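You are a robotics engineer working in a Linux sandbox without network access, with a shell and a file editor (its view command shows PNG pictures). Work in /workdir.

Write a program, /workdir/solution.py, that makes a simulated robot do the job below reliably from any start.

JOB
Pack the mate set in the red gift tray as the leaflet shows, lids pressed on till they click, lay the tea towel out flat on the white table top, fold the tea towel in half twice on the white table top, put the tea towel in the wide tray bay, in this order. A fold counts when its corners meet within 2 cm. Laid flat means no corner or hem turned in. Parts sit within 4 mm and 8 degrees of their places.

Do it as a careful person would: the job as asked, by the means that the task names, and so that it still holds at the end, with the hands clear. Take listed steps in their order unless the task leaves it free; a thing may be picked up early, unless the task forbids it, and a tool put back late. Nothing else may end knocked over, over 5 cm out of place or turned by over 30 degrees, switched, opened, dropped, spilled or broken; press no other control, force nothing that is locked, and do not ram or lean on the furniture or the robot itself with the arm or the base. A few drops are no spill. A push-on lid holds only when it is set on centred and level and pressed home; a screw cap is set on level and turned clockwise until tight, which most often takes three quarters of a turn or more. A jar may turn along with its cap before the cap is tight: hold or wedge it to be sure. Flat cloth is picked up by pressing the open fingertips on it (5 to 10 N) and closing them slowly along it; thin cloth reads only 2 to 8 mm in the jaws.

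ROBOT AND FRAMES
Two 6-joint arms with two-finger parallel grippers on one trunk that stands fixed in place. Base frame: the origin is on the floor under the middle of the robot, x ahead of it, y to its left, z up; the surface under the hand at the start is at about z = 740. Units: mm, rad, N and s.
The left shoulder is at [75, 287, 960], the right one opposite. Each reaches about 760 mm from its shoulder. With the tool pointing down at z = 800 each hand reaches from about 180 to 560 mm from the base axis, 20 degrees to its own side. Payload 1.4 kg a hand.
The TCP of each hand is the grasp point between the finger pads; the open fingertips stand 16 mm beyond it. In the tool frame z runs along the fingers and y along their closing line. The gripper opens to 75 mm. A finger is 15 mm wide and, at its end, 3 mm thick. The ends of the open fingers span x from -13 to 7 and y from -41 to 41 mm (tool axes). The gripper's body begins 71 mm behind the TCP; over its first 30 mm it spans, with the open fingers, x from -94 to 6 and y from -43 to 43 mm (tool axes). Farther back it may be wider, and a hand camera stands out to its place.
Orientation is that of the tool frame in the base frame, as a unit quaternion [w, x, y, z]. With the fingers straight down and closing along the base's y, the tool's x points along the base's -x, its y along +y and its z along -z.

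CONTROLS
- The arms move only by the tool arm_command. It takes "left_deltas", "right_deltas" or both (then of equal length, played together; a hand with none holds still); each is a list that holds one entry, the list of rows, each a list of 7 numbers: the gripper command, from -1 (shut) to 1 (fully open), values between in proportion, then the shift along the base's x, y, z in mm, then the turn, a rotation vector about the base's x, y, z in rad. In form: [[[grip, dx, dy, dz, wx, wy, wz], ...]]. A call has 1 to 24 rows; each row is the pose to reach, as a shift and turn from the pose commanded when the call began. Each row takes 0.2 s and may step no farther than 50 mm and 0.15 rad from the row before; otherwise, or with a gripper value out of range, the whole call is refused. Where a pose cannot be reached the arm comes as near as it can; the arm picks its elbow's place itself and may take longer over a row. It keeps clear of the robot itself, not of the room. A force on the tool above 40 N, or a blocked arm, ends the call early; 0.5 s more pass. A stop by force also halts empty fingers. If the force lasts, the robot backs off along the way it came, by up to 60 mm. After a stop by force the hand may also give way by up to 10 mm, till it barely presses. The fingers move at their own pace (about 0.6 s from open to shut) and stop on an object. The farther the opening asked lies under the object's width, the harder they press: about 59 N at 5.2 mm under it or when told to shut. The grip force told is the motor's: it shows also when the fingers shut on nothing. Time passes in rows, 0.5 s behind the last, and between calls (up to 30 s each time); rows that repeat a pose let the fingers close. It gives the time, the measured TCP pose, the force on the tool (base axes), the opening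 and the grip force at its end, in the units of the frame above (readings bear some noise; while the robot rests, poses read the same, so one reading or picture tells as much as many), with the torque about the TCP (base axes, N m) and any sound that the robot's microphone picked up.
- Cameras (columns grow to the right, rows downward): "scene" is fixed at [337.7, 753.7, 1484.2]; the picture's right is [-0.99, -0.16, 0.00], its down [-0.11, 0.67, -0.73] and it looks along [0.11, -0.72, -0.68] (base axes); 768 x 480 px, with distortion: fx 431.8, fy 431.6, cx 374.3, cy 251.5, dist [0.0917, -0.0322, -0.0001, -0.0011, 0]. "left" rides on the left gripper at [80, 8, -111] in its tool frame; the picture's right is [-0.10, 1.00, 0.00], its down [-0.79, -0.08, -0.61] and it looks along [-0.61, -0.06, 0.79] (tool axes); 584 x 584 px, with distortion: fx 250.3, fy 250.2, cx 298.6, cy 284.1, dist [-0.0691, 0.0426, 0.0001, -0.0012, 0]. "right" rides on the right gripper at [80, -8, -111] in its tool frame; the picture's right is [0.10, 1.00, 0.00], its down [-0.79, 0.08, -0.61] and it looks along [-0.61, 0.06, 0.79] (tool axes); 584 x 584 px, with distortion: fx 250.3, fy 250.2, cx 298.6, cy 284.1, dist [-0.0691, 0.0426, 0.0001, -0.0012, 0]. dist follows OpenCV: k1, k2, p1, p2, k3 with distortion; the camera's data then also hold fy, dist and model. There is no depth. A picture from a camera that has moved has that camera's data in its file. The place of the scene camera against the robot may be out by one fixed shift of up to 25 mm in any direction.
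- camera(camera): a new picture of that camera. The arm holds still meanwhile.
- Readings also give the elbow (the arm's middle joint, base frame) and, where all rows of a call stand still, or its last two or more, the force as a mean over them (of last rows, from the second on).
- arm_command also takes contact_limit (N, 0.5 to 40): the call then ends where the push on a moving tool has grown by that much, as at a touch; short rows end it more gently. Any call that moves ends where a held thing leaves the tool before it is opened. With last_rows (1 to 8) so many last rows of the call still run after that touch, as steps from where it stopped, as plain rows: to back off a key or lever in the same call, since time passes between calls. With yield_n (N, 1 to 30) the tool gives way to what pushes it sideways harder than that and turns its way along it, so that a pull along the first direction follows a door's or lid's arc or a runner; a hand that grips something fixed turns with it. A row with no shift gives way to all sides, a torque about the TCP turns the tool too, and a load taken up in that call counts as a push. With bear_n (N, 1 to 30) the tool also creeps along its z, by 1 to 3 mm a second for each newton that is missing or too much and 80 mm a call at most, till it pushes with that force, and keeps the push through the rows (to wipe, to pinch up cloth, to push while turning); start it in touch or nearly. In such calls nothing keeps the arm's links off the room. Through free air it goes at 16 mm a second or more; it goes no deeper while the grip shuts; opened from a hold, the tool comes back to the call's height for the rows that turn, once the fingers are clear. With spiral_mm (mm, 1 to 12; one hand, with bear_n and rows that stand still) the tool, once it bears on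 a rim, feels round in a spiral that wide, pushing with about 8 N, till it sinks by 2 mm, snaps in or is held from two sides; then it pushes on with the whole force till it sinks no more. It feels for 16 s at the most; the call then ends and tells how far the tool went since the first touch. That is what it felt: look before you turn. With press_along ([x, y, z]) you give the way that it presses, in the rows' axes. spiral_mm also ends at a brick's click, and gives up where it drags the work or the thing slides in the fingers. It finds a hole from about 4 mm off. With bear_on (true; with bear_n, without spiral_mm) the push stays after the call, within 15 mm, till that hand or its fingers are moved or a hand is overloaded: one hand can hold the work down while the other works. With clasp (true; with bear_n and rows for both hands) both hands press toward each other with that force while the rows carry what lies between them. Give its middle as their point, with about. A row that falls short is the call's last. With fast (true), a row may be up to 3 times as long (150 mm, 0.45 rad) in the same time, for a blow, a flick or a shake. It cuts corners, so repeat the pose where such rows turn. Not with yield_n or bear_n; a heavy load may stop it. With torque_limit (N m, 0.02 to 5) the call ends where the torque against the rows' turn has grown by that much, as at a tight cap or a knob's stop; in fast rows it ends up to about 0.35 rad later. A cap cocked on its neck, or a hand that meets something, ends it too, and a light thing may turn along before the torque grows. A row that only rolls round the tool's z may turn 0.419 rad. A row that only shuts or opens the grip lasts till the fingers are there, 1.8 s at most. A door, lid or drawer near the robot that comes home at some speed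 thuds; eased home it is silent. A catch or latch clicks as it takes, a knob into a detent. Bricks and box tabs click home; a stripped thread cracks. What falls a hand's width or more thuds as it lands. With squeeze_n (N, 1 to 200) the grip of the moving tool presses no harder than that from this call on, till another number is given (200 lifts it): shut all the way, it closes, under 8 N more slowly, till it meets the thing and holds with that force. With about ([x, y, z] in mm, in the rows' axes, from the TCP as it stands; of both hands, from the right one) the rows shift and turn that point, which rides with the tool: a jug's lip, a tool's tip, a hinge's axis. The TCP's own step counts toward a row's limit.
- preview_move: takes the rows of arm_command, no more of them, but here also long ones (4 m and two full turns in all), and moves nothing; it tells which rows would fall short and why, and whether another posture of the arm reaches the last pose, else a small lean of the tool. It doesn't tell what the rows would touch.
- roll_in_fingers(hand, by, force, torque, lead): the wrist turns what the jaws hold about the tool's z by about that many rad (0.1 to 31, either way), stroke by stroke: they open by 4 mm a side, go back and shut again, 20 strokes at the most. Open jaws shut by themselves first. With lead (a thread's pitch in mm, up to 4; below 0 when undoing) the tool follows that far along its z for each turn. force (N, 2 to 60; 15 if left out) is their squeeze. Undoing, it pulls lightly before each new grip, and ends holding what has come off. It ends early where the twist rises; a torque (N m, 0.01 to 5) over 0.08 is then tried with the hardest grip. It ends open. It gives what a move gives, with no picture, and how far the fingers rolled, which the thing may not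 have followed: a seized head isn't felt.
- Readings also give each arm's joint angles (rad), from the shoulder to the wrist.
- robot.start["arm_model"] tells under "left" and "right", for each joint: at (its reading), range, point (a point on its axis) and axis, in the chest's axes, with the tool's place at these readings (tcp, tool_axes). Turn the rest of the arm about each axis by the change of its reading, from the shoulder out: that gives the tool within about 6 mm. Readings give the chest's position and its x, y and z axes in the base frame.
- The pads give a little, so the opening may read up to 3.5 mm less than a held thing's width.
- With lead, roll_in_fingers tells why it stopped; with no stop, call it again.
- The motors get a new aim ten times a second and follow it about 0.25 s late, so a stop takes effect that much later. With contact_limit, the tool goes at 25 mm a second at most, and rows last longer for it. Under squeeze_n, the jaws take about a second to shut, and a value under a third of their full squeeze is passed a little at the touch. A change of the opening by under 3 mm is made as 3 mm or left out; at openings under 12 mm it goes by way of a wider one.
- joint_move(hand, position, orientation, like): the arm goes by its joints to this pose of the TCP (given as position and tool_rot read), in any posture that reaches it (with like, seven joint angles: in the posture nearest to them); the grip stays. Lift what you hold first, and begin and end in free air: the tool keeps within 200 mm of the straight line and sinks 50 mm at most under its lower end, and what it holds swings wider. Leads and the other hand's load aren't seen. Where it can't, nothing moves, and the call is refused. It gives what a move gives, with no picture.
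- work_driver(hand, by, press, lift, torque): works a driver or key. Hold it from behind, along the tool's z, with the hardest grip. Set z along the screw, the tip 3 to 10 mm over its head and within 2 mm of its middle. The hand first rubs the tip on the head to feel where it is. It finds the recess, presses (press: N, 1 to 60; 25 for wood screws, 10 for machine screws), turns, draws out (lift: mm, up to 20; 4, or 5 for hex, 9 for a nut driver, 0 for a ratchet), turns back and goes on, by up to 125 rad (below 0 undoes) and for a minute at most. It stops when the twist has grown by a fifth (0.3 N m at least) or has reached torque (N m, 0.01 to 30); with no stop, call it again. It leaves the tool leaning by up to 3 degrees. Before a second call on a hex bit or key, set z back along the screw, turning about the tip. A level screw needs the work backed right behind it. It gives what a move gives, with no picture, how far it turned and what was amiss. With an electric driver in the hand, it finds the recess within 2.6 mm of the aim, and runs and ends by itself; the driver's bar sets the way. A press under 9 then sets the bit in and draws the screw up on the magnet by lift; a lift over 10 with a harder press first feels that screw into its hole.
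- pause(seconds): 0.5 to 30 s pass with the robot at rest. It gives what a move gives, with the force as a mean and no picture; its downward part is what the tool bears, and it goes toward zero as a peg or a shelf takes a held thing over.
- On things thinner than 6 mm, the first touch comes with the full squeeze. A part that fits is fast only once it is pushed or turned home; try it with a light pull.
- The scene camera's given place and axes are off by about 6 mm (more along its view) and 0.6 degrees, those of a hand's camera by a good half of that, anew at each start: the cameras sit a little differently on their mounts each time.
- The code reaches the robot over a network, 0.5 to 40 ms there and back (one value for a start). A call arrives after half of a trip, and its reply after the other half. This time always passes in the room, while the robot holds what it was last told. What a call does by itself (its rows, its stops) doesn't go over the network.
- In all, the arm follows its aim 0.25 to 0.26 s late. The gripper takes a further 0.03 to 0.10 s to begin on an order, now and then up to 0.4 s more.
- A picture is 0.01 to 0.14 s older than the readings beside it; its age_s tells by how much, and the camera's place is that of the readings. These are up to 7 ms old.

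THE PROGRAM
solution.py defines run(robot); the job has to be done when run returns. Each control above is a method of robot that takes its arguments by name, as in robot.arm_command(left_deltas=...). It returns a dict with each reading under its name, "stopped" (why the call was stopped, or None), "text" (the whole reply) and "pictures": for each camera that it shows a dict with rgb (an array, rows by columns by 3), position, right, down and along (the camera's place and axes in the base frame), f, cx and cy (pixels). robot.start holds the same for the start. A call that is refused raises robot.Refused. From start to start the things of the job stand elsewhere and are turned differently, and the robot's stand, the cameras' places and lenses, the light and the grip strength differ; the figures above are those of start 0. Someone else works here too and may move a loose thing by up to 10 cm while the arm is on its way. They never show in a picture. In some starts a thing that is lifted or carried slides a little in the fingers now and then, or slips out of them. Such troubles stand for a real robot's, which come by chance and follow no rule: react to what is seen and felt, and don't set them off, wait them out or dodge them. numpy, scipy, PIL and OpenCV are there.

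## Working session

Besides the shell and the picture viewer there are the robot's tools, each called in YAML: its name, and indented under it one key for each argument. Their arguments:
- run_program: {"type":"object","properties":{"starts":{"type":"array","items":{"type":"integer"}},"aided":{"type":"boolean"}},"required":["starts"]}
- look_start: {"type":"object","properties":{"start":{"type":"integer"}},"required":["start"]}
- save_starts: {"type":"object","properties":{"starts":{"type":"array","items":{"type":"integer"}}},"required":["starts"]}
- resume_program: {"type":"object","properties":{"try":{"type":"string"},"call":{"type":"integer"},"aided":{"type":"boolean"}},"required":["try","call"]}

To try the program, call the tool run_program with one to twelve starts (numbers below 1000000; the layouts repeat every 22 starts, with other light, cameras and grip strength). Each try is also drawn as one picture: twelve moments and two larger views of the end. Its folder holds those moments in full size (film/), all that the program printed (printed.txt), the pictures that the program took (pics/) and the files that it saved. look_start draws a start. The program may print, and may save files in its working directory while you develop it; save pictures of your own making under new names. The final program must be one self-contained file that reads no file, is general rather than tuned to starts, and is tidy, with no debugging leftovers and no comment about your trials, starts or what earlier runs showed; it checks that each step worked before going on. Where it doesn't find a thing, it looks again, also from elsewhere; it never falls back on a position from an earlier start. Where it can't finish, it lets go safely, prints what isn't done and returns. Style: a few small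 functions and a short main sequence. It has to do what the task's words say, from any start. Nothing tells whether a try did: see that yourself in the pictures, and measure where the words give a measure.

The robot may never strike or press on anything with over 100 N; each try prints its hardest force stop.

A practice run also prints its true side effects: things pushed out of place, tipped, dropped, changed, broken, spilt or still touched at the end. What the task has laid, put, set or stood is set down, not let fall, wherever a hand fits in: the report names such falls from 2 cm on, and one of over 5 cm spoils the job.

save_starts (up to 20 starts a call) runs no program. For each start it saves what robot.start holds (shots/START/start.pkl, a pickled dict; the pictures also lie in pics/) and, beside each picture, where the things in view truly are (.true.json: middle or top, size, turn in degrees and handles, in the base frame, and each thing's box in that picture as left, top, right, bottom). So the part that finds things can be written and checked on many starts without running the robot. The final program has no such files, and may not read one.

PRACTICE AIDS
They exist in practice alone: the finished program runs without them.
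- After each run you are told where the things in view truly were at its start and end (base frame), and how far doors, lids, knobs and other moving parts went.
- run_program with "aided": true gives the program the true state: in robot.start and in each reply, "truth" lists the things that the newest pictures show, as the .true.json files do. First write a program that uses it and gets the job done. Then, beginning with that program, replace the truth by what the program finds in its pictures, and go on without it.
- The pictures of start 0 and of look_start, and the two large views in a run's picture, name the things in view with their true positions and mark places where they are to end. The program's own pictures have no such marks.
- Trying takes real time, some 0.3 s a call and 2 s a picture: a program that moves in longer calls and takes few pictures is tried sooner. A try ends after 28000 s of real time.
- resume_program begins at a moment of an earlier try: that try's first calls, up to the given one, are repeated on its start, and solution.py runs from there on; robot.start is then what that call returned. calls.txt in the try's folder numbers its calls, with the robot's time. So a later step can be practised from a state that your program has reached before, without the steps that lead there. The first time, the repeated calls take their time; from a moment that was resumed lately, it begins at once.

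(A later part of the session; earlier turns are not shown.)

run_program:
  starts: [4,26,48,70,11,33,55,77,2,24,46,68]
  aided: true

```text
start 4: the program ran to its end; ended at 224 s after 133 calls; force stops 0; side effects: none; picture: runs/037_start4/film.png
truly, at the start (base frame, mm): green yerba tin middle [592.0, -232.0, 789.0], turned -16.0 degrees; pink sugar tin middle [566.0, -465.0, 789.0], turned 86.0 degrees; orange coffee tin middle [628.0, -91.0, 789.0], turned 49.0 degrees; wooden mate cup middle [636.0, -323.0, 785.0], turned -68.0 degrees; steel drinking straw middle [515.0, -420.0, 770.0], turned -90.0 degrees; green tin lid middle [516.0, -125.0, 754.0], turned -90.0 degrees; pink tin lid middle [516.0, -205.0, 754.0], turned -90.0 degrees; orange tin lid middle [516.0, -285.0, 754.0], turned -90.0 degrees; tea towel middle [365.0, 202.0, 764.0], its own corners [[334.0, 200.0, 741.0], [498.0, 203.0, 741.0], [412.0, 131.0, 741.0], [206.0, 194.0, 741.0]], 19% lying open; white table top top [520.0, 10.0, 740.0], turned -90.0 degrees; wide tray bay top [310.0, -201.0, 745.0], turned -90.0 degrees; red gift tray middle [310.0, -290.0, 757.0], turned -90.0 degrees; mate set board middle [558.0, -300.0, 758.0], turned -90.0 degrees; mate set leaflet middle [697.0, 200.0, 873.0], turned -76.0 degrees
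truly, at the end (base frame, mm): green yerba tin middle [592.0, -232.0, 789.0], turned -16.0 degrees; pink sugar tin middle [566.0, -465.0, 789.0], turned 86.0 degrees; orange coffee tin middle [628.0, -91.0, 789.0], turned 49.0 degrees; wooden mate cup middle [636.0, -323.0, 785.0], turned -68.0 degrees; steel drinking straw middle [515.0, -420.0, 770.0], turned -90.0 degrees; green tin lid middle [516.0, -125.0, 754.0], turned -90.0 degrees; pink tin lid middle [516.0, -205.0, 754.0], turned -90.0 degrees; orange tin lid middle [516.0, -285.0, 754.0], turned -90.0 degrees; tea towel middle [396.0, 210.0, 742.0], its own corners [[572.0, 449.0, 741.0], [568.0, 41.0, 742.0], [227.0, -28.0, 745.0], [219.0, 440.0, 743.0]], 92% lying open; white table top top [520.0, 10.0, 740.0], turned -90.0 degrees; wide tray bay top [310.0, -201.0, 745.0], turned -90.0 degrees; red gift tray middle [310.0, -290.0, 757.0], turned -90.0 degrees; mate set board middle [558.0, -300.0, 758.0], turned -90.0 degrees
~~~~~~^^^
  File "solution.py", line 1036, in spread
    raise Trouble("the towel does not lie flat")
<run_path>.Trouble: the towel does not lie flat

start 26: the program ran to its end; ended at 351 s after 202 calls; force stops 0; side effects: none; picture: runs/037_start26/film.png
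truly, at the start (base frame, mm): green yerba tin middle [592.0, -232.0, 789.0], turned -15.0 degrees; pink sugar tin middle [567.0, -465.0, 789.0], turned 86.0 degrees; orange coffee tin middle [628.0, -91.0, 789.0], turned 49.0 degrees; wooden mate cup middle [636.0, -323.0, 785.0], turned -68.0 degrees; steel drinking straw middle [515.0, -419.0, 770.0], turned -90.0 degrees; green tin lid middle [516.0, -125.0, 754.0], turned -90.0 degrees; pink tin lid middle [516.0, -205.0, 754.0], turned -90.0 degrees; orange tin lid middle [516.0, -285.0, 754.0], turned -90.0 degrees; tea towel middle [365.0, 202.0, 764.0], its own corners [[334.0, 200.0, 741.0], [498.0, 203.0, 741.0], [412.0, 131.0, 741.0], [206.0, 194.0, 741.0]], 19% lying open; white table top top [520.0, 10.0, 740.0], turned -90.0 degrees; wide tray bay top [310.0, -201.0, 745.0], turned -90.0 degrees; red gift tray middle [310.0, -290.0, 757.0], turned -90.0 degrees; mate set board middle [558.0, -300.0, 758.0], turned -90.0 degrees; mate set leaflet middle [697.0, 200.0, 873.0], turned -76.0 degrees
truly, at the end (base frame, mm): green yerba tin middle [592.0, -232.0, 789.0], turned -15.0 degrees; pink sugar tin middle [567.0, -465.0, 789.0], turned 86.0 degrees; orange coffee tin middle [628.0, -91.0, 789.0], turned 49.0 degrees; wooden mate cup middle [636.0, -323.0, 785.0], turned -68.0 degrees; steel drinking straw middle [515.0, -419.0, 770.0], turned -90.0 degrees; green tin lid middle [516.0, -125.0, 754.0], turned -90.0 degrees; pink tin lid middle [516.0, -205.0, 754.0], turned -90.0 degrees; orange tin lid middle [516.0, -285.0, 754.0], turned -90.0 degrees; tea towel middle [314.0, -128.0, 759.0], its own corners [[213.0, -156.0, 747.0], [362.0, -28.0, 741.0], [220.0, -34.0, 741.0], [344.0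, -185.0, 765.0]], 32% lying open; white table top top [520.0, 10.0, 740.0], turned -90.0 degrees; wide tray bay top [310.0, -201.0, 745.0], turned -90.0 degrees; red gift tray middle [310.0, -290.0, 757.0], turned -90.0 degrees; mate set board middle [558.0, -300.0, 758.0], turned -90.0 degrees

start 48: the program ran to its end; ended at 226 s after 134 calls; force stops 0; side effects: none; picture: runs/037_start48/film.png
truly, at the start (base frame, mm): green yerba tin middle [592.0, -232.0, 789.0], turned -15.0 degrees; pink sugar tin middle [567.0, -465.0, 789.0], turned 86.0 degrees; orange coffee tin middle [628.0, -91.0, 789.0], turned 49.0 degrees; wooden mate cup middle [636.0, -323.0, 785.0], turned -68.0 degrees; steel drinking straw middle [515.0, -419.0, 770.0], turned -90.0 degrees; green tin lid middle [516.0, -125.0, 754.0], turned -90.0 degrees; pink tin lid middle [516.0, -205.0, 754.0], turned -90.0 degrees; orange tin lid middle [516.0, -285.0, 754.0], turned -90.0 degrees; tea towel middle [365.0, 202.0, 764.0], its own corners [[334.0, 200.0, 741.0], [498.0, 203.0, 741.0], [412.0, 131.0, 741.0], [206.0, 194.0, 741.0]], 19% lying open; white table top top [520.0, 10.0, 740.0], turned -90.0 degrees; wide tray bay top [310.0, -201.0, 745.0], turned -90.0 degrees; red gift tray middle [310.0, -290.0, 757.0], turned -90.0 degrees; mate set leaflet middle [697.0, 200.0, 873.0], turned -76.0 degrees; mate set board middle [558.0, -300.0, 758.0], turned -90.0 degrees
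truly, at the end (base frame, mm): green yerba tin middle [592.0, -232.0, 789.0], turned -15.0 degrees; pink sugar tin middle [567.0, -465.0, 789.0], turned 86.0 degrees; orange coffee tin middle [628.0, -91.0, 789.0], turned 49.0 degrees; wooden mate cup middle [636.0, -323.0, 785.0], turned -68.0 degrees; steel drinking straw middle [515.0, -419.0, 770.0], turned -90.0 degrees; green tin lid middle [516.0, -125.0, 754.0], turned -90.0 degrees; pink tin lid middle [516.0, -205.0, 754.0], turned -90.0 degrees; orange tin lid middle [516.0, -285.0, 754.0], turned -90.0 degrees; tea towel middle [421.0, 170.0, 742.0], its own corners [[560.0, 403.0, 741.0], [610.0, 70.0, 746.0], [276.0, 33.0, 743.0], [210.0, 368.0, 742.0]], 84% lying open; white table top top [520.0, 10.0, 740.0], turned -90.0 degrees; wide tray bay top [310.0, -201.0, 745.0], turned -90.0 degrees; red gift tray middle [310.0, -290.0, 757.0], turned -90.0 degrees; mate set board middle [558.0, -300.0, 758.0], turned -90.0 degrees
~~~~~~^^^
  File "solution.py", line 1036, in spread
    raise Trouble("the towel does not lie flat")
<run_path>.Trouble: the towel does not lie flat

start 70: the program ran to its end; ended at 301 s after 171 calls; force stops 0; side effects: none; picture: runs/037_start70/film.png
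truly, at the start (base frame, mm): green yerba tin middle [592.0, -232.0, 789.0], turned -16.0 degrees; pink sugar tin middle [566.0, -465.0, 789.0], turned 86.0 degrees; orange coffee tin middle [628.0, -91.0, 789.0], turned 49.0 degrees; wooden mate cup middle [636.0, -323.0, 785.0], turned -68.0 degrees; steel drinking straw middle [515.0, -420.0, 770.0], turned -90.0 degrees; green tin lid middle [516.0, -125.0, 754.0], turned -90.0 degrees; pink tin lid middle [516.0, -205.0, 754.0], turned -90.0 degrees; orange tin lid middle [516.0, -285.0, 754.0], turned -90.0 degrees; tea towel middle [365.0, 202.0, 764.0], its own corners [[334.0, 200.0, 741.0], [498.0, 203.0, 741.0], [412.0, 131.0, 741.0], [206.0, 194.0, 741.0]], 19% lying open; white table top top [520.0, 10.0, 740.0], turned -90.0 degrees; wide tray bay top [310.0, -201.0, 745.0], turned -90.0 degrees; red gift tray middle [310.0, -290.0, 757.0], turned -90.0 degrees; mate set board middle [558.0, -300.0, 758.0], turned -90.0 degrees; mate set leaflet middle [697.0, 200.0, 873.0], turned -76.0 degrees
truly, at the end (base frame, mm): green yerba tin middle [592.0, -232.0, 789.0], turned -16.0 degrees; pink sugar tin middle [566.0, -465.0, 789.0], turned 86.0 degrees; orange coffee tin middle [628.0, -91.0, 789.0], turned 49.0 degrees; wooden mate cup middle [636.0, -323.0, 785.0], turned -68.0 degrees; steel drinking straw middle [515.0, -420.0, 770.0], turned -90.0 degrees; green tin lid middle [516.0, -125.0, 754.0], turned -90.0 degrees; pink tin lid middle [516.0, -205.0, 754.0], turned -90.0 degrees; orange tin lid middle [516.0, -285.0, 754.0], turned -90.0 degrees; tea towel middle [414.0, 183.0, 743.0], its own corners [[550.0, 420.0, 741.0], [547.0, -35.0, 741.0], [260.0, -14.0, 741.0], [267.0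, 417.0, 743.0]], 86% lying open; white table top top [520.0, 10.0, 740.0], turned -90.0 degrees; wide tray bay top [312.0, -223.0, 745.0], turned -90.0 degrees; red gift tray middle [313.0, -312.0, 757.0], turned -90.0 degrees; mate set board middle [558.0, -300.0, 758.0], turned -90.0 degrees
~~~~~~^^^
  File "solution.py", line 1036, in spread
    raise Trouble("the towel does not lie flat")
<run_path>.Trouble: the towel does not lie flat

start 11: the program ran to its end; ended at 233 s after 144 calls; force stops 0; side effects: none; picture: runs/037_start11/film.png
truly, at the start (base frame, mm): green yerba tin middle [595.0, -453.0, 789.0], turned -136.0 degrees; pink sugar tin middle [600.0, -275.0, 789.0], turned -90.0 degrees; orange coffee tin middle [618.0, -90.0, 789.0], turned 9.0 degrees; wooden mate cup middle [600.0, -365.0, 785.0], turned -90.0 degrees; steel drinking straw middle [517.0, -409.0, 770.0], turned -90.0 degrees; green tin lid middle [518.0, -115.0, 754.0], turned -90.0 degrees; pink tin lid middle [548.0, -199.0, 754.0], turned 1.0 degrees; orange tin lid middle [637.0, -188.0, 754.0], turned 23.0 degrees; tea towel middle [351.0, 199.0, 766.0], its own corners [[323.0, 185.0, 741.0], [486.0, 197.0, 741.0], [399.0, 121.0, 755.0], [180.0, 215.0, 741.0]], 19% lying open; white table top top [520.0, 10.0, 740.0], turned -90.0 degrees; wide tray bay top [310.0, -201.0, 745.0], turned -90.0 degrees; red gift tray middle [310.0, -290.0, 757.0], turned -90.0 degrees; mate set board middle [560.0, -290.0, 758.0], turned -90.0 degrees
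truly, at the end (base frame, mm): green yerba tin middle [595.0, -453.0, 789.0], turned -136.0 degrees; pink sugar tin middle [600.0, -275.0, 789.0], turned -90.0 degrees; orange coffee tin middle [618.0, -90.0, 789.0], turned 9.0 degrees; wooden mate cup middle [600.0, -365.0, 785.0], turned -90.0 degrees; steel drinking straw middle [517.0, -409.0, 770.0], turned -90.0 degrees; green tin lid middle [518.0, -115.0, 754.0], turned -90.0 degrees; pink tin lid middle [548.0, -199.0, 754.0], turned 1.0 degrees; orange tin lid middle [637.0, -188.0, 754.0], turned 23.0 degrees; tea towel middle [428.0, 260.0, 743.0], its own corners [[450.0, 502.0, 741.0], [423.0, 30.0, 741.0], [306.0, 26.0, 741.0], [333.0, 482.0, 742.0]], 62% lying open; white table top top [520.0, 10.0, 740.0], turned -90.0 degrees; wide tray bay top [310.0, -201.0, 745.0], turned -90.0 degrees; red gift tray middle [310.0, -290.0, 757.0], turned -90.0 degrees; yellow t-shirt middle [783.0, 479.0, 772.0], its own corners (two of the hem, then the upper outer ends) [[704.0, 475.0, 741.0], [776.0, 483.0, 741.0], [832.0, 381.0, 741.0], [728.0, 556.0, 741.0]], the middle of its top edge [867.0, 457.0, 745.0], 21% lying open; mate set board middle [560.0, -290.0, 758.0], turned -90.0 degrees
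ion.py", line 1126, in take_layers
    raise Trouble("the towel's end could not be gripped")
<run_path>.Trouble: the towel's end could not be gripped

start 33: the program ran to its end; ended at 257 s after 147 calls; force stops 0; side effects: none; picture: runs/037_start33/film.png
truly, at the start (base frame, mm): green yerba tin middle [595.0, -453.0, 789.0], turned -136.0 degrees; pink sugar tin middle [600.0, -275.0, 789.0], turned -90.0 degrees; orange coffee tin middle [618.0, -90.0, 789.0], turned 9.0 degrees; wooden mate cup middle [600.0, -365.0, 785.0], turned -90.0 degrees; steel drinking straw middle [518.0, -409.0, 770.0], turned -90.0 degrees; green tin lid middle [518.0, -115.0, 754.0], turned -90.0 degrees; pink tin lid middle [548.0, -199.0, 754.0], turned 1.0 degrees; orange tin lid middle [637.0, -188.0, 754.0], turned 23.0 degrees; tea towel middle [351.0, 199.0, 766.0], its own corners [[323.0, 185.0, 741.0], [486.0, 197.0, 741.0], [399.0, 122.0, 755.0], [180.0, 216.0, 741.0]], 19% lying open; white table top top [520.0, 10.0, 740.0], turned -90.0 degrees; wide tray bay top [310.0, -201.0, 745.0], turned -90.0 degrees; red gift tray middle [310.0, -290.0, 757.0], turned -90.0 degrees; mate set board middle [560.0, -290.0, 758.0], turned -90.0 degrees
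truly, at the end (base frame, mm): green yerba tin middle [595.0, -453.0, 789.0], turned -136.0 degrees; pink sugar tin middle [600.0, -275.0, 789.0], turned -90.0 degrees; orange coffee tin middle [618.0, -90.0, 789.0], turned 9.0 degrees; wooden mate cup middle [600.0, -365.0, 785.0], turned -90.0 degrees; steel drinking straw middle [518.0, -409.0, 770.0], turned -90.0 degrees; green tin lid middle [518.0, -115.0, 754.0], turned -90.0 degrees; pink tin lid middle [548.0, -199.0, 754.0], turned 1.0 degrees; orange tin lid middle [637.0, -188.0, 754.0], turned 23.0 degrees; tea towel middle [440.0, 213.0, 742.0], its own corners [[578.0, 432.0, 741.0], [564.0, -33.0, 743.0], [263.0, -9.0, 741.0], [303.0, 445.0, 741.0]], 85% lying open; white table top top [520.0, 10.0, 740.0], turned -90.0 degrees; wide tray bay top [310.0, -201.0, 745.0], turned -90.0 degrees; red gift tray middle [310.0, -290.0, 757.0], turned -90.0 degrees; mate set board middle [560.0, -290.0, 758.0], turned -90.0 degrees
~~~~~~^^^
  File "solution.py", line 1036, in spread
    raise Trouble("the towel does not lie flat")
<run_path>.Trouble: the towel does not lie flat

start 55: the program ran to its end; ended at 234 s after 135 calls; force stops 0; side effects: mate towel is still touched; picture: runs/037_start55/film.png
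truly, at the start (base frame, mm): green yerba tin middle [595.0, -453.0, 789.0], turned -136.0 degrees; pink sugar tin middle [600.0, -275.0, 789.0], turned -90.0 degrees; orange coffee tin middle [618.0, -90.0, 789.0], turned 9.0 degrees; wooden mate cup middle [600.0, -365.0, 785.0], turned -90.0 degrees; steel drinking straw middle [517.0, -409.0, 770.0], turned -90.0 degrees; green tin lid middle [518.0, -115.0, 754.0], turned -90.0 degrees; pink tin lid middle [548.0, -199.0, 754.0], turned 1.0 degrees; orange tin lid middle [637.0, -188.0, 754.0], turned 23.0 degrees; tea towel middle [351.0, 199.0, 766.0], its own corners [[323.0, 185.0, 741.0], [486.0, 197.0, 741.0], [399.0, 121.0, 755.0], [180.0, 215.0, 741.0]], 19% lying open; white table top top [520.0, 10.0, 740.0], turned -90.0 degrees; wide tray bay top [310.0, -201.0, 745.0], turned -90.0 degrees; red gift tray middle [310.0, -290.0, 757.0], turned -90.0 degrees; mate set board middle [560.0, -290.0, 758.0], turned -90.0 degrees
truly, at the end (base frame, mm): green yerba tin middle [595.0, -453.0, 789.0], turned -136.0 degrees; pink sugar tin middle [600.0, -275.0, 789.0], turned -90.0 degrees; orange coffee tin middle [618.0, -90.0, 789.0], turned 9.0 degrees; wooden mate cup middle [600.0, -365.0, 785.0], turned -90.0 degrees; steel drinking straw middle [517.0, -409.0, 770.0], turned -90.0 degrees; green tin lid middle [518.0, -115.0, 754.0], turned -90.0 degrees; pink tin lid middle [548.0, -199.0, 754.0], turned 1.0 degrees; orange tin lid middle [637.0, -188.0, 754.0], turned 23.0 degrees; tea towel middle [383.0, 197.0, 742.0], its own corners [[543.0, 448.0, 741.0], [567.0, -29.0, 743.0], [213.0, 0.0, 741.0], [199.0, 409.0, 742.0]], 95% lying open; white table top top [520.0, 10.0, 740.0],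 turned -90.0 degrees; wide tray bay top [310.0, -201.0, 745.0], turned -90.0 degrees; red gift tray middle [310.0, -290.0, 757.0], turned -90.0 degrees; mate set board middle [560.0, -290.0, 758.0], turned -90.0 degrees
, line 1072, in first_fold
    raise Trouble("the towel's corners could not be pinched")
<run_path>.Trouble: the towel's corners could not be pinched

start 77: the program ran to its end; ended at 197 s after 115 calls; force stops 0; side effects: mate towel is still touched; picture: runs/037_start77/film.png
truly, at the start (base frame, mm): green yerba tin middle [595.0, -453.0, 789.0], turned -136.0 degrees; pink sugar tin middle [600.0, -275.0, 789.0], turned -90.0 degrees; orange coffee tin middle [618.0, -90.0, 789.0], turned 9.0 degrees; wooden mate cup middle [600.0, -365.0, 785.0], turned -90.0 degrees; steel drinking straw middle [517.0, -409.0, 770.0], turned -90.0 degrees; green tin lid middle [518.0, -115.0, 754.0], turned -90.0 degrees; pink tin lid middle [548.0, -199.0, 754.0], turned 1.0 degrees; orange tin lid middle [637.0, -188.0, 754.0], turned 23.0 degrees; tea towel middle [351.0, 199.0, 766.0], its own corners [[323.0, 185.0, 741.0], [486.0, 197.0, 741.0], [399.0, 121.0, 755.0], [180.0, 215.0, 741.0]], 19% lying open; white table top top [520.0, 10.0, 740.0], turned -90.0 degrees; wide tray bay top [310.0, -201.0, 745.0], turned -90.0 degrees; red gift tray middle [310.0, -290.0, 757.0], turned -90.0 degrees; mate set board middle [560.0, -290.0, 758.0], turned -90.0 degrees
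truly, at the end (base frame, mm): green yerba tin middle [595.0, -453.0, 789.0], turned -136.0 degrees; pink sugar tin middle [600.0, -275.0, 789.0], turned -90.0 degrees; orange coffee tin middle [618.0, -90.0, 789.0], turned 9.0 degrees; wooden mate cup middle [600.0, -365.0, 785.0], turned -90.0 degrees; steel drinking straw middle [517.0, -409.0, 770.0], turned -90.0 degrees; green tin lid middle [518.0, -115.0, 754.0], turned -90.0 degrees; pink tin lid middle [548.0, -199.0, 754.0], turned 1.0 degrees; orange tin lid middle [637.0, -188.0, 754.0], turned 23.0 degrees; tea towel middle [369.0, 207.0, 743.0], its own corners [[500.0, 453.0, 741.0], [560.0, -10.0, 743.0], [210.0, 11.0, 746.0], [186.0, 416.0, 741.0]], 90% lying open; white table top top [520.0, 10.0, 740.0], turned -90.0 degrees; wide tray bay top [310.0, -201.0, 745.0], turned -90.0 degrees; red gift tray middle [310.0, -290.0, 757.0], turned -90.0 degrees
, line 1072, in first_fold
    raise Trouble("the towel's corners could not be pinched")
<run_path>.Trouble: the towel's corners could not be pinched

start 2: the program ran to its end; ended at 371 s after 224 calls; force stops 0; side effects: none; picture: runs/037_start2/film.png
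truly, at the start (base frame, mm): green yerba tin middle [600.0, -245.0, 789.0], turned -90.0 degrees; pink sugar tin middle [617.0, -336.0, 789.0], turned -146.0 degrees; orange coffee tin middle [602.0, -134.0, 789.0], turned 124.0 degrees; wooden mate cup middle [633.0, -499.0, 785.0], turned -156.0 degrees; steel drinking straw middle [518.0, -459.0, 770.0], turned -90.0 degrees; green tin lid middle [518.0, -165.0, 754.0], turned -90.0 degrees; pink tin lid middle [518.0, -245.0, 754.0], turned -90.0 degrees; orange tin lid middle [518.0, -325.0, 754.0], turned -90.0 degrees; tea towel middle [377.0, 155.0, 764.0], its own corners [[360.0, 144.0, 741.0], [520.0, 132.0, 741.0], [421.0, 77.0, 741.0], [236.0, 141.0, 741.0]], 18% lying open; white table top top [520.0, -40.0, 740.0], turned -90.0 degrees; wide tray bay top [310.0, -251.0, 745.0], turned -90.0 degrees; red gift tray middle [310.0, -340.0, 757.0], turned -90.0 degrees; mate set board middle [560.0, -340.0, 758.0], turned -90.0 degrees; mate set leaflet middle [736.0, 167.0, 873.0], turned -82.0 degrees
truly, at the end (base frame, mm): green yerba tin middle [600.0, -245.0, 789.0], turned -90.0 degrees; pink sugar tin middle [617.0, -336.0, 789.0], turned -146.0 degrees; orange coffee tin middle [602.0, -134.0, 789.0], turned 124.0 degrees; wooden mate cup middle [633.0, -499.0, 785.0], turned -156.0 degrees; steel drinking straw middle [518.0, -459.0, 770.0], turned -90.0 degrees; green tin lid middle [518.0, -165.0, 754.0], turned -90.0 degrees; pink tin lid middle [518.0, -245.0, 754.0], turned -90.0 degrees; orange tin lid middle [518.0, -325.0, 754.0], turned -90.0 degrees; tea towel middle [324.0, -244.0, 754.0], its own corners [[291.0, -201.0, 762.0], [427.0, -234.0, 746.0], [453.0, -332.0,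 748.0], [278.0, -285.0, 779.0]], 27% lying open; white table top top [520.0, -40.0, 740.0], turned -90.0 degrees; wide tray bay top [310.0, -251.0, 745.0], turned -90.0 degrees; red gift tray middle [310.0, -340.0, 757.0], turned -90.0 degrees; mate set board middle [560.0, -340.0, 758.0], turned -90.0 degrees

start 24: the program ran to its end; ended at 231 s after 133 calls; force stops 0; side effects: none; picture: runs/037_start24/film.png
truly, at the start (base frame, mm): green yerba tin middle [600.0, -245.0, 789.0], turned -90.0 degrees; pink sugar tin middle [617.0, -336.0, 789.0], turned -146.0 degrees; orange coffee tin middle [602.0, -134.0, 789.0], turned 124.0 degrees; wooden mate cup middle [633.0, -499.0, 785.0], turned -156.0 degrees; steel drinking straw middle [518.0, -459.0, 770.0], turned -90.0 degrees; green tin lid middle [518.0, -165.0, 754.0], turned -90.0 degrees; pink tin lid middle [518.0, -245.0, 754.0], turned -90.0 degrees; orange tin lid middle [518.0, -325.0, 754.0], turned -90.0 degrees; tea towel middle [377.0, 155.0, 764.0], its own corners [[360.0, 144.0, 741.0], [520.0, 132.0, 741.0], [421.0, 77.0, 741.0], [236.0, 141.0, 741.0]], 18% lying open; white table top top [520.0, -40.0, 740.0], turned -90.0 degrees; wide tray bay top [310.0, -251.0, 745.0], turned -90.0 degrees; red gift tray middle [310.0, -340.0, 757.0], turned -90.0 degrees; mate set board middle [560.0, -340.0, 758.0], turned -90.0 degrees
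truly, at the end (base frame, mm): green yerba tin middle [600.0, -245.0, 789.0], turned -90.0 degrees; pink sugar tin middle [617.0, -336.0, 789.0], turned -146.0 degrees; orange coffee tin middle [602.0, -134.0, 789.0], turned 124.0 degrees; wooden mate cup middle [633.0, -499.0, 785.0], turned -156.0 degrees; steel drinking straw middle [518.0, -459.0, 770.0], turned -90.0 degrees; green tin lid middle [518.0, -165.0, 754.0], turned -90.0 degrees; pink tin lid middle [518.0, -245.0, 754.0], turned -90.0 degrees; orange tin lid middle [518.0, -325.0, 754.0], turned -90.0 degrees; tea towel middle [452.0, 166.0, 743.0], its own corners [[580.0, 426.0, 741.0], [576.0, -26.0, 741.0], [374.0, -94.0, 741.0], [235.0, 356.0, 748.0]], 87% lying open; white table top top [520.0, -40.0, 740.0], turned -90.0 degrees; wide tray bay top [310.0, -251.0, 745.0], turned -90.0 degrees; red gift tray middle [310.0, -340.0, 757.0], turned -90.0 degrees; mate set board middle [560.0, -340.0, 758.0], turned -90.0 degrees
~~~~~~^^^
  File "solution.py", line 1036, in spread
    raise Trouble("the towel does not lie flat")
<run_path>.Trouble: the towel does not lie flat

start 46: the program ran to its end; ended at 242 s after 135 calls; force stops 0; side effects: none; picture: runs/037_start46/film.png
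truly, at the start (base frame, mm): green yerba tin middle [600.0, -245.0, 789.0], turned -90.0 degrees; pink sugar tin middle [617.0, -336.0, 789.0], turned -146.0 degrees; orange coffee tin middle [602.0, -134.0, 789.0], turned 124.0 degrees; wooden mate cup middle [633.0, -499.0, 785.0], turned -156.0 degrees; steel drinking straw middle [517.0, -459.0, 770.0], turned -90.0 degrees; green tin lid middle [518.0, -165.0, 754.0], turned -90.0 degrees; pink tin lid middle [518.0, -245.0, 754.0], turned -90.0 degrees; orange tin lid middle [518.0, -325.0, 754.0], turned -90.0 degrees; tea towel middle [377.0, 155.0, 764.0], its own corners [[360.0, 144.0, 741.0], [521.0, 132.0, 741.0], [421.0, 77.0, 741.0], [236.0, 141.0, 741.0]], 18% lying open; white table top top [520.0, -40.0, 740.0], turned -90.0 degrees; wide tray bay top [310.0, -251.0, 745.0], turned -90.0 degrees; red gift tray middle [310.0, -340.0, 757.0], turned -90.0 degrees; mate set board middle [560.0, -340.0, 758.0], turned -90.0 degrees; mate set leaflet middle [736.0, 167.0, 873.0], turned -82.0 degrees
truly, at the end (base frame, mm): green yerba tin middle [600.0, -245.0, 789.0], turned -90.0 degrees; pink sugar tin middle [617.0, -336.0, 789.0], turned -146.0 degrees; orange coffee tin middle [602.0, -134.0, 789.0], turned 124.0 degrees; wooden mate cup middle [633.0, -499.0, 785.0], turned -156.0 degrees; steel drinking straw middle [517.0, -459.0, 770.0], turned -90.0 degrees; green tin lid middle [518.0, -165.0, 754.0], turned -90.0 degrees; pink tin lid middle [518.0, -245.0, 754.0], turned -90.0 degrees; orange tin lid middle [518.0, -325.0, 754.0], turned -90.0 degrees; tea towel middle [418.0, 155.0, 744.0], its own corners [[566.0, 404.0, 743.0], [570.0, -24.0, 742.0], [316.0, -72.0, 741.0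], [225.0, 363.0, 741.0]], 85% lying open; white table top top [520.0, -40.0, 740.0], turned -90.0 degrees; wide tray bay top [310.0, -251.0, 745.0], turned -90.0 degrees; red gift tray middle [310.0, -340.0, 757.0], turned -90.0 degrees; mate set board middle [560.0, -340.0, 758.0], turned -90.0 degrees
~~~~~~^^^
  File "solution.py", line 1036, in spread
    raise Trouble("the towel does not lie flat")
<run_path>.Trouble: the towel does not lie flat

start 68: the program ran to its end; ended at 234 s after 138 calls; force stops 0; side effects: none; picture: runs/037_start68/film.png
truly, at the start (base frame, mm): green yerba tin middle [600.0, -245.0, 789.0], turned -90.0 degrees; pink sugar tin middle [617.0, -336.0, 789.0], turned -146.0 degrees; orange coffee tin middle [602.0, -134.0, 789.0], turned 124.0 degrees; wooden mate cup middle [633.0, -499.0, 785.0], turned -156.0 degrees; steel drinking straw middle [518.0, -459.0, 770.0], turned -90.0 degrees; green tin lid middle [518.0, -165.0, 754.0], turned -90.0 degrees; pink tin lid middle [518.0, -245.0, 754.0], turned -90.0 degrees; orange tin lid middle [518.0, -325.0, 754.0], turned -90.0 degrees; tea towel middle [377.0, 155.0, 764.0], its own corners [[360.0, 144.0, 741.0], [520.0, 132.0, 741.0], [421.0, 77.0, 741.0], [236.0, 141.0, 741.0]], 18% lying open; white table top top [520.0, -40.0, 740.0], turned -90.0 degrees; wide tray bay top [310.0, -251.0, 745.0], turned -90.0 degrees; red gift tray middle [310.0, -340.0, 757.0], turned -90.0 degrees; mate set board middle [560.0, -340.0, 758.0], turned -90.0 degrees; mate set leaflet middle [736.0, 167.0, 873.0], turned -82.0 degrees
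truly, at the end (base frame, mm): green yerba tin middle [600.0, -245.0, 789.0], turned -90.0 degrees; pink sugar tin middle [617.0, -336.0, 789.0], turned -146.0 degrees; orange coffee tin middle [602.0, -134.0, 789.0], turned 124.0 degrees; wooden mate cup middle [633.0, -499.0, 785.0], turned -156.0 degrees; steel drinking straw middle [518.0, -459.0, 770.0], turned -90.0 degrees; green tin lid middle [518.0, -165.0, 754.0], turned -90.0 degrees; pink tin lid middle [518.0, -245.0, 754.0], turned -90.0 degrees; orange tin lid middle [518.0, -325.0, 754.0], turned -90.0 degrees; tea towel middle [415.0, 176.0, 743.0], its own corners [[542.0, 389.0, 750.0], [573.0, -63.0, 750.0], [231.0, -48.0, 741.0], [287.0, 369.0, 741.0]], 91% lying open; white table top top [520.0, -40.0, 740.0], turned -90.0 degrees; wide tray bay top [310.0, -251.0, 745.0], turned -90.0 degrees; red gift tray middle [310.0, -340.0, 757.0], turned -90.0 degrees; mate set board middle [560.0, -340.0, 758.0], turned -90.0 degrees
~~~~~~^^^
  File "solution.py", line 1036, in spread
    raise Trouble("the towel does not lie flat")
<run_path>.Trouble: the towel does not lie flat
```

```bash
cd /workdir && for s in 4 26 48 70 11 33 55 77 2 24 46 68; do echo "== $s"; grep -hE "STATE|FLAT|RESULT|LAYERS" runs/037_start$s/printed.txt | cut -c1-170; done
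```

```text
== 4
== 26
== 48
== 70
== 11
== 33
== 55
== 77
== 2
== 24
== 46
== 68
```

```bash
cd /workdir && cat dev/top.py dev/h3.py | head -120; cat src/debug.py
```

```text
"""top.py cols run[:first-last] ... : each overview rectified to one top view (x up, y left), with the following pinches"""
from c1 import *
import re
S=load('core','vision','tray','towel')
def rect(vs,sc=2.2,y0=520,y1=-200,x0=660,x1=130):
    xs,ys=np.arange(x0,x1,-sc),np.arange(y0,y1,-sc);g=np.stack([*np.meshgrid(xs,ys,indexing='ij'),np.full((len(xs),len(ys)),743.)],-1)
    out=np.full(g.shape,90,np.uint8);best=np.full(g.shape[:2],1e9)
    for v in vs:
        uv=v.project(g).astype(np.float32);ok=cv2.remap(v.free,uv[...,0],uv[...,1],cv2.INTER_NEAREST)>0;d=np.where(ok,S.length(g-v.eye[0]),2e9)
        im=cv2.remap(v.raw[...,::-1].copy(),uv[...,0],uv[...,1],cv2.INTER_LINEAR);out[d<best]=im[d<best];best=np.minimum(best,d)
    return out,lambda p:(int((y0-p[1])/sc),int((x0-p[0])/sc))
if __name__=='__main__':
  ims=[];labs=[]
  for a in sys.argv[2:]:
    run,_,sel=a.partition(':');L=data(run);T=open(f'/workdir/runs/{run}/log.txt').read().split('\n');lo,hi=map(int,sel.split('-')) if sel else(0,999);i=0
    while i<len(L):
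        if 'overview' not in L[i]['tag'] or not lo<=i<=hi:i+=1;continue
        j=i
        while j<len(L) and j<i+4 and L[j]['tag']==L[i]['tag']:j+=1
        im,px=rect([replay(S,e) for e in L[i:j]]);t=th(L[j-1],'tea towel')
        for c in(t['own_corners'] if t else[]):cv2.circle(im,px(c+L[i]['d']),2,(0,0,255),-1)
        k=next(k for k,l in enumerate(T) if l.startswith(f'PIC {j-1} '))
        for l in T[k+1:]:
            if 'overview' in l and l.startswith('PIC'):break
            if m:=re.match(r'take_end (\w+) (\w+) \[(.*)\] (\S+) (\S+) (\S+)',l):
                p=np.array(m[3].split(),float);u=S.toward(float(m[5])+90)*float(m[6])/2;cv2.line(im,px(p-u),px(p+u),(255,0,0) if m[1]=='left' else(200,0,200),2)
            if l.startswith('corners'):
                for c in re.findall(r'array\(\[(.*?)\]',l):cv2.circle(im,px(np.array(c.split(','),float)),5,(0,140,255),1)
        ims.append(im);labs.append(f"{run[9:]}:{i} {t and t['lies_open']}");i=j
  mont(ims,'../v/a.png',int(sys.argv[1]),None,labs)
"""h3.py cols scale run:a-b ... : hand pictures rectified on the table around y=0, true corners numbered, pinches that follow"""
from top import *
ims=[];labs=[]
for a in sys.argv[3:]:
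    run,_,sel=a.partition(':');L=data(run);T=open(f'/workdir/runs/{run}/log.txt').read().split('\n')
    I=[i for i,e in enumerate(L) if e['tag'].startswith(sel[1:])] if sel[0]=='@' else range(int(sel.split('-')[0]),int(sel.split('-')[-1])+1)
    for i in I:
        e=L[i]
        if e['cam']=='scene':continue
        v=replay(S,e);c=v.hand[0];sc=float(sys.argv[2]);W=sc*160
        im,px=rect([v],sc,c[1]+W,c[1]-W,c[0]+W,c[0]-W);t=th(e,'tea towel')
        for k,p in enumerate(np.array(t['own_corners'])+e['d'] if t else[]):
            q=px(v.ground(v.project(p),743)[0]);cv2.circle(im,q,3,(0,0,255),-1);cv2.putText(im,f'{k} z{p[2]-740:.0f}',(q[0]+5,q[1]),0,.4,(0,0,255))
        k=next(k for k,l in enumerate(T) if l.startswith(f'PIC {i} '))
        for l in T[k+1:]:
            if l.startswith('PIC'):break
            if m:=re.match(r'take_end (\w+) (\w+) \[(.*)\] (\S+) (\S+) (\S+)',l):
                p=np.array(m[3].split(),float);u=S.toward(float(m[5])+90)*float(m[6])/2;cv2.line(im,px(p-u),px(p+u),(255,0,0) if m[1]=='left' else(200,0,200),2)
            if l.startswith('held'):cv2.putText(im,l[5:30],(4,36),0,.5,(255,0,0))
        ims.append(im);labs.append(f"{run[9:]}:{i} {e['tag'][2:]} {c[:2].round()}")
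mont(ims,'../v/a.png',int(sys.argv[1]),None,labs)


import pickle, time, traceback
np.set_printoptions(precision=1, suppress=True, linewidth=200)
LOG = open("log.txt", "w")
PICS = []
FITS = []
SCORE = [0, 0]
TRUTH = {}
T0 = time.time()
def say(*a):
    print(*a, file=LOG, flush=True)
def note(reply, rows, first, options):
    for arm, poses in rows.items():
        p, R = poses[min(first + 23, len(poses) - 1)]
        say(f"  t{reply['time_s']:.1f} r{time.time()-T0:.0f} {arm.name[0]} n{len(poses)}", p, 'e', arm.point - p, np.degrees(turn_vector(arm.frame @ R.T)), 'F', arm.force, 'op', arm.opening, options or '', reply['stopped'] or '')
    extra = [l for l in reply['text'].split('\n') if not l.startswith(('left_', 'right_', 'chest', 'time_s')) and 'joints allow' not in l]
    extra = [l[:110] for l in extra if 'stops so far' not in l]
    if extra: say('    >>', extra)
TAG = ['']
def keep(reply, name, arm=None, tag=''):
    tag = tag or TAG[0]; del FITS[:]
    p = reply['pictures'][name]
    for t in reply.get('truth') or []: TRUTH[t['name']] = t
    PICS.append(dict(cam=name, tag=tag, taken=reply.get('taken'), pic={k: (cv2.imencode('.png', np.array(p[k]))[1] if k == 'rgb' else p[k]) for k in p.keys()}, truth=reply.get('truth'),
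        arm=arm and {k: v for k, v in arm.__dict__.items() if k != 'robot'}))
    t = TRUTH.get('tea towel')
    say('PIC', len(PICS) - 1, name, tag, *((np.array(t['own_corners']).astype(int).tolist(), t['lies_open'], t['top_z']) if t and (tag.startswith('T') or name == 'scene') else ()))
def shot(robot, name, arm=None, tag='T'):
    keep(robot.camera(camera=name), name, arm, tag)
def corners():
    return np.array(TRUTH['tea towel']['own_corners'])
def run(robot):
    ROBOT.append(robot)
    try:
        main(robot)
    except Exception:
        say(traceback.format_exc()); print(traceback.format_exc()[-150:])
    pickle.dump(PICS, open('log.pkl', 'wb'))
NAMES = {("tin", "green"): "green yerba tin", ("tin", "pink"): "pink sugar tin", ("tin", "orange"): "orange coffee tin", ("cup", "cup"): "wooden mate cup",
         ("lid", "green"): "green tin lid", ("lid", "pink"): "pink tin lid", ("lid", "orange"): "orange tin lid", "straw": "steel drinking straw"}
def true_miss(key):
    if NAMES[key] not in TRUTH: return ''
    t, tr = TRUTH[NAMES[key]], TRUTH['red gift tray']
    P = at(tr['centre'], 740), about(2, np.radians(wrap(tr['yaw'], 90)))
    goal = STRAW_SEAT[0] if key == 'straw' else at(RINGS[key[1]], SEAT_HEIGHTS[key[0]] + HEIGHTS[key[0]] / 2)
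    return f"TRUE {placed(P, goal) - t['centre']} tilt {t['tilt']} tray {tr['centre'][:2]} {tr['yaw']}"
SCENES = np.array([[338, 754, 1484], [236, 1400, 1979], [-519, 797, 2226], [156, -425, 1776], [208, -835, 1928], [-326, 812, 2268], [331, 1068, 1771], [42, -158, 2112], [104, 756, 1421], [116, 385, 1684], [344, 506, 1565], [246, 730, 1453], [-216, 669, 1892], [68, 250, 2211], [-287, 766, 2322], [-362, -1708, 2275], [163, 761, 1502], [169, -710, 1705], [14, 1080, 1592], [42, -868, 2013], [-100, -1410, 1892], [262, -1164, 1674], [230, 790, 1944], [-216, 1721, 2261], [68, 263, 1856], [169, -256, 1815], [301, -577, 1696], [211, -574, 1701], [310, 1028, 1818], [230, -591, 1612], [183, -901, 1413], [209, 607, 1507], [78, 858, 1632], [-60, 1000, 2182], [78, -877, 1955], [-503, 854, 2146], [-17, 392, 1730], [175, 710, 1536], [-796, -2533, 1814], [73, 913, 1107], [-88, -741, 2011], [-191, -1916, 2148], [206, 157, 1855], [47, -1097, 2282], [-57, -688, 2006], [210, 1340, 2052], [246, -659, 1699], [191, -666, 1669], [353, -789, 1476], [-367, 724, 2296], [272, 831, 1495], [-453, -2289, 2268], [206, 153, 1881], [137, -459, 1795], [84, 983, 2102], [209, 525, 1655], [-234, 802, 2319], [-367, 854, 2232], [-368, 715, 2312], [57, 17, 1876], [10, 113, 1872], [201, 18, 1944], [58, -972, 1889], [110, -1232, 1633], [-57, -74, 2174], [-540, -2348, 2329], [331, 800, 1409], [212, 870, 1959], [181, -193, 1905], [202, -807, 1555], [218, -547, 1707], [-649, -985, 1921], [406, 788, 1561], [222, 624, 1503], [67, -1156, 1634], [295, 513, 1618], [383, 639, 1395], [201, -73, 1840], [209, 781, 1435], [124, 96, 1889]])
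ROBOT = []
def start_no():
    return int(length(SCENES - ROBOT[0].start['pictures']['scene']['position']).argmin())
def scene(tag):
    shot(ROBOT[0], 'scene', None, tag)
def hide_board(view):
    for n in ('green tin lid', 'green yerba tin'):
        if n in TRUTH: view.hide(np.vstack([circle(TRUTH[n]['centre'] + np.array([0, 0, z]), 55) for z in ((-10, 15) if 'lid' in n else (-45, 45))]))
```

```bash
cd /workdir && for s in 4 26 48 70 11 33 55 77 2 24 46 68; do echo "== $s"; grep -hE "STATE|FLAT|RESULT|LAYERS" runs/037_start$s/log.txt | cut -c1-170; done
```

```text
== 4
STATE 0 (array([-301., -477., -221., -237., -289., -250.]), array([741., 741., 741., 741.]), 0.19, 819.0)
STATE 1 (array([-147.,  -71.,    8.,  -97., -125.,   -1.]), array([741., 741., 744., 743.]), 0.71, 773.0)
STATE 2 (array([-57.,   7.,   4.,  -1., -51.,   3.]), array([741., 742., 745., 743.]), 0.92, 767.0)
== 26
STATE 0 (array([-301., -477., -221., -237., -289., -250.]), array([741., 741., 741., 741.]), 0.19, 819.0)
STATE 1 (array([-20., -18., -44., -16., -28.,   8.]), array([741., 741., 741., 743.]), 0.94, 773.0)
STATE 2 (array([-26.,   3., -39., -23., -70.,  -8.]), array([745., 741., 741., 741.]), 0.96, 757.0)
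FLAT 2
RESULT laid 395.13474124095075 395.0 03:[120,31,0] 12:[116,-16,12] 32:[15,408,0] max 459
RESULT fold1 03:[114,20,0] 12:[119,8,12] 32:[24,444,0] max 484 758.0
LAYERS 2.1 49.9 [[-14.0, -22.0, 2.0], [1.0, 1.0, 0.0], [-4.0, 3.0, 0.0], [0.0, -3.0, 0.0]]
RESULT laid 03:[-5,107,6] 12:[128,6,11] 32:[67,95,2] max 211
RESULT fold2 03:[-31,143,5] 12:[131,9,12] 32:[95,63,4] max 216 778.0 0.34
LAYERS 2.4 49.7 [[-13.0, -14.0, -4.0], [0.0, -2.0, -1.0], [7.0, -2.0, 0.0], [2.0, 8.0, -1.0]]
RESULT bayhang 03:[12,35,-147] 12:[143,6,0] 32:[-26,-156,157] max 282
RESULT baylaid 03:[-133,32,-7] 12:[143,6,0] 32:[126,-154,13] max 199
RESULT bay 03:[-131,29,-18] 12:[142,6,0] 32:[124,-151,24] max 197 797.0 [-25.1 100.3   3.5]
== 48
STATE 0 (array([-301., -477., -221., -237., -289., -250.]), array([741., 741., 741., 741.]), 0.19, 819.0)
STATE 1 (array([-163.,  -55.,   -2.,  -52., -130.,   -3.]), array([758., 742., 741., 742.]), 0.82, 772.0)
STATE 2 (array([-128., -115.,    3.,  -13.,  -83., -124.]), array([741., 746., 743., 742.]), 0.84, 759.0)
== 70
STATE 0 (array([-301., -477., -221., -237., -289., -250.]), array([741., 741., 741., 741.]), 0.19, 819.0)
STATE 1 (array([  6., -17., -37., -60., -32.,   2.]), array([741., 743., 741., 743.]), 0.92, 758.0)
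STATE 2 (array([-10., -59., -66., -61., -50., -34.]), array([741., 741., 741., 743.]), 0.86, 765.0)
== 11
STATE 0 (array([-302., -482., -203., -233., -275., -227.]), array([741., 741., 755., 741.]), 0.19, 820.0)
STATE 1 (array([  7.,  -0.,   2., -45., -14.,   8.]), array([741., 741., 741., 741.]), 0.97, 758.0)
FLAT 1
RESULT laid 379.2078041739541 379.0 03:[129,39,0] 12:[105,-38,0] 32:[3,395,0] max 473
RESULT fold1 03:[117,20,-1] 12:[117,4,0] 32:[27,456,1] max 497 771.0
LAYERS 0.0 43.8 [[0.0, 0.0, 0.0], [0.0, 0.0, 0.0], [0.0, 0.0, 0.0], [0.0, 0.0, 0.0]]
== 33
STATE 0 (array([-302., -483., -203., -234., -275., -227.]), array([741., 741., 755., 741.]), 0.19, 820.0)
STATE 1 (array([  6., -25., -49.,   1., -20., -25.]), array([741., 742., 741., 741.]), 0.95, 758.0)
STATE 2 (array([  0., -39., -74., -47., -37.,  -9.]), array([741., 743., 741., 741.]), 0.85, 758.0)
== 55
STATE 0 (array([-302., -482., -203., -233., -275., -227.]), array([741., 741., 755., 741.]), 0.19, 820.0)
STATE 1 (array([  9.,  -7., -46.,   2., -10.,   3.]), array([741., 743., 741., 741.]), 0.95, 764.0)
STATE 2 (array([ 9., 13., -0.,  6., -1.,  2.]), array([741., 743., 742., 742.]), 0.99, 749.0)
FLAT 2
== 77
STATE 0 (array([-302., -482., -203., -233., -275., -227.]), array([741., 741., 755., 741.]), 0.19, 820.0)
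STATE 1 (array([  6., -25., -60.,   1.,  -8.,  -2.]), array([741., 743., 743., 741.]), 0.93, 759.0)
FLAT 1
== 2
STATE 0 (array([-305., -491., -225., -236., -297., -269.]), array([741., 741., 741., 741.]), 0.18, 819.0)
STATE 1 (array([ -60., -110.,   -1.,  -83.,  -50.,  -70.]), array([741., 767., 749., 745.]), 0.78, 777.0)
STATE 2 (array([-9.,  4., -2., -1., -9.,  6.]), array([741., 744., 744., 745.]), 0.96, 752.0)
FLAT 2
RESULT laid 381.0737942036283 366.0 03:[-16,23,2] 12:[94,-4,0] 32:[48,416,3] max 447
RESULT fold1 03:[-13,21,3] 12:[99,24,-2] 32:[50,447,0] max 469 770.0
LAYERS 2.8 5.8 [[0.0, 2.0, 0.0], [0.0, 0.0, 0.0], [0.0, 0.0, 0.0], [-2.0, 3.0, 0.0]]
RESULT laid 03:[37,23,8] 12:[101,24,-4] 32:[118,136,7] max 223
RESULT fold2 03:[37,24,12] 12:[102,24,-4] 32:[118,135,3] max 223 778.0 0.29
LAYERS 5.0 52.9 [[-5.0, -14.0, 5.0], [-9.0, 5.0, 0.0], [6.0, -4.0, -4.0], [-1.0, -13.0, 0.0]]
RESULT bayhang 03:[31,78,-7] 12:[-28,83,-22] 32:[-108,59,-117] max 200
RESULT baylaid 03:[14,83,-19] 12:[-38,75,4] 32:[-172,32,35] max 196
RESULT bay 03:[13,84,-17] 12:[-26,98,-2] 32:[-175,47,31] max 209 790.0 [ 51.  -12.   13.8]
== 24
STATE 0 (array([-305., -491., -225., -236., -297., -269.]), array([741., 741., 741., 741.]), 0.18, 819.0)
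STATE 1 (array([-165.,  -75.,    0.,  -61., -111.,    1.]), array([741., 764., 741., 744.]), 0.74, 779.0)
STATE 2 (array([ -13.,  -22.,    3., -136.,  -69.,    6.]), array([741., 741., 741., 748.]), 0.87, 766.0)
== 46
STATE 0 (array([-304., -491., -225., -235., -296., -269.]), array([741., 741., 741., 741.]), 0.18, 819.0)
STATE 1 (array([-40., -11.,  -0., -40., -50.,  -4.]), array([741., 743., 741., 742.]), 0.92, 759.0)
STATE 2 (array([-37., -44.,  -6., -91., -63., -21.]), array([743., 742., 741., 741.]), 0.85, 774.0)
== 68
STATE 0 (array([-305., -491., -225., -236., -297., -269.]), array([741., 741., 741., 741.]), 0.18, 819.0)
STATE 1 (array([  1., -20., -71.,  -8., -65., -44.]), array([741., 743., 741., 741.]), 0.91, 768.0)
STATE 2 (array([-12., -45., -93.,  -7., -63., -44.]), array([750., 750., 741., 741.]), 0.91, 770.0)
```

```bash
cd /workdir/dev && python3 top.py 6 037_start4 037_start26 037_start48 037_start70 037_start11 037_start33 037_start55 037_start77 037_start2 037_start24 037_start46 037_start68 && python3 -c "
import cv2;print(cv2.imread('../v/a.png').shape)"
```

```text
(1446, 1968, 3)
```

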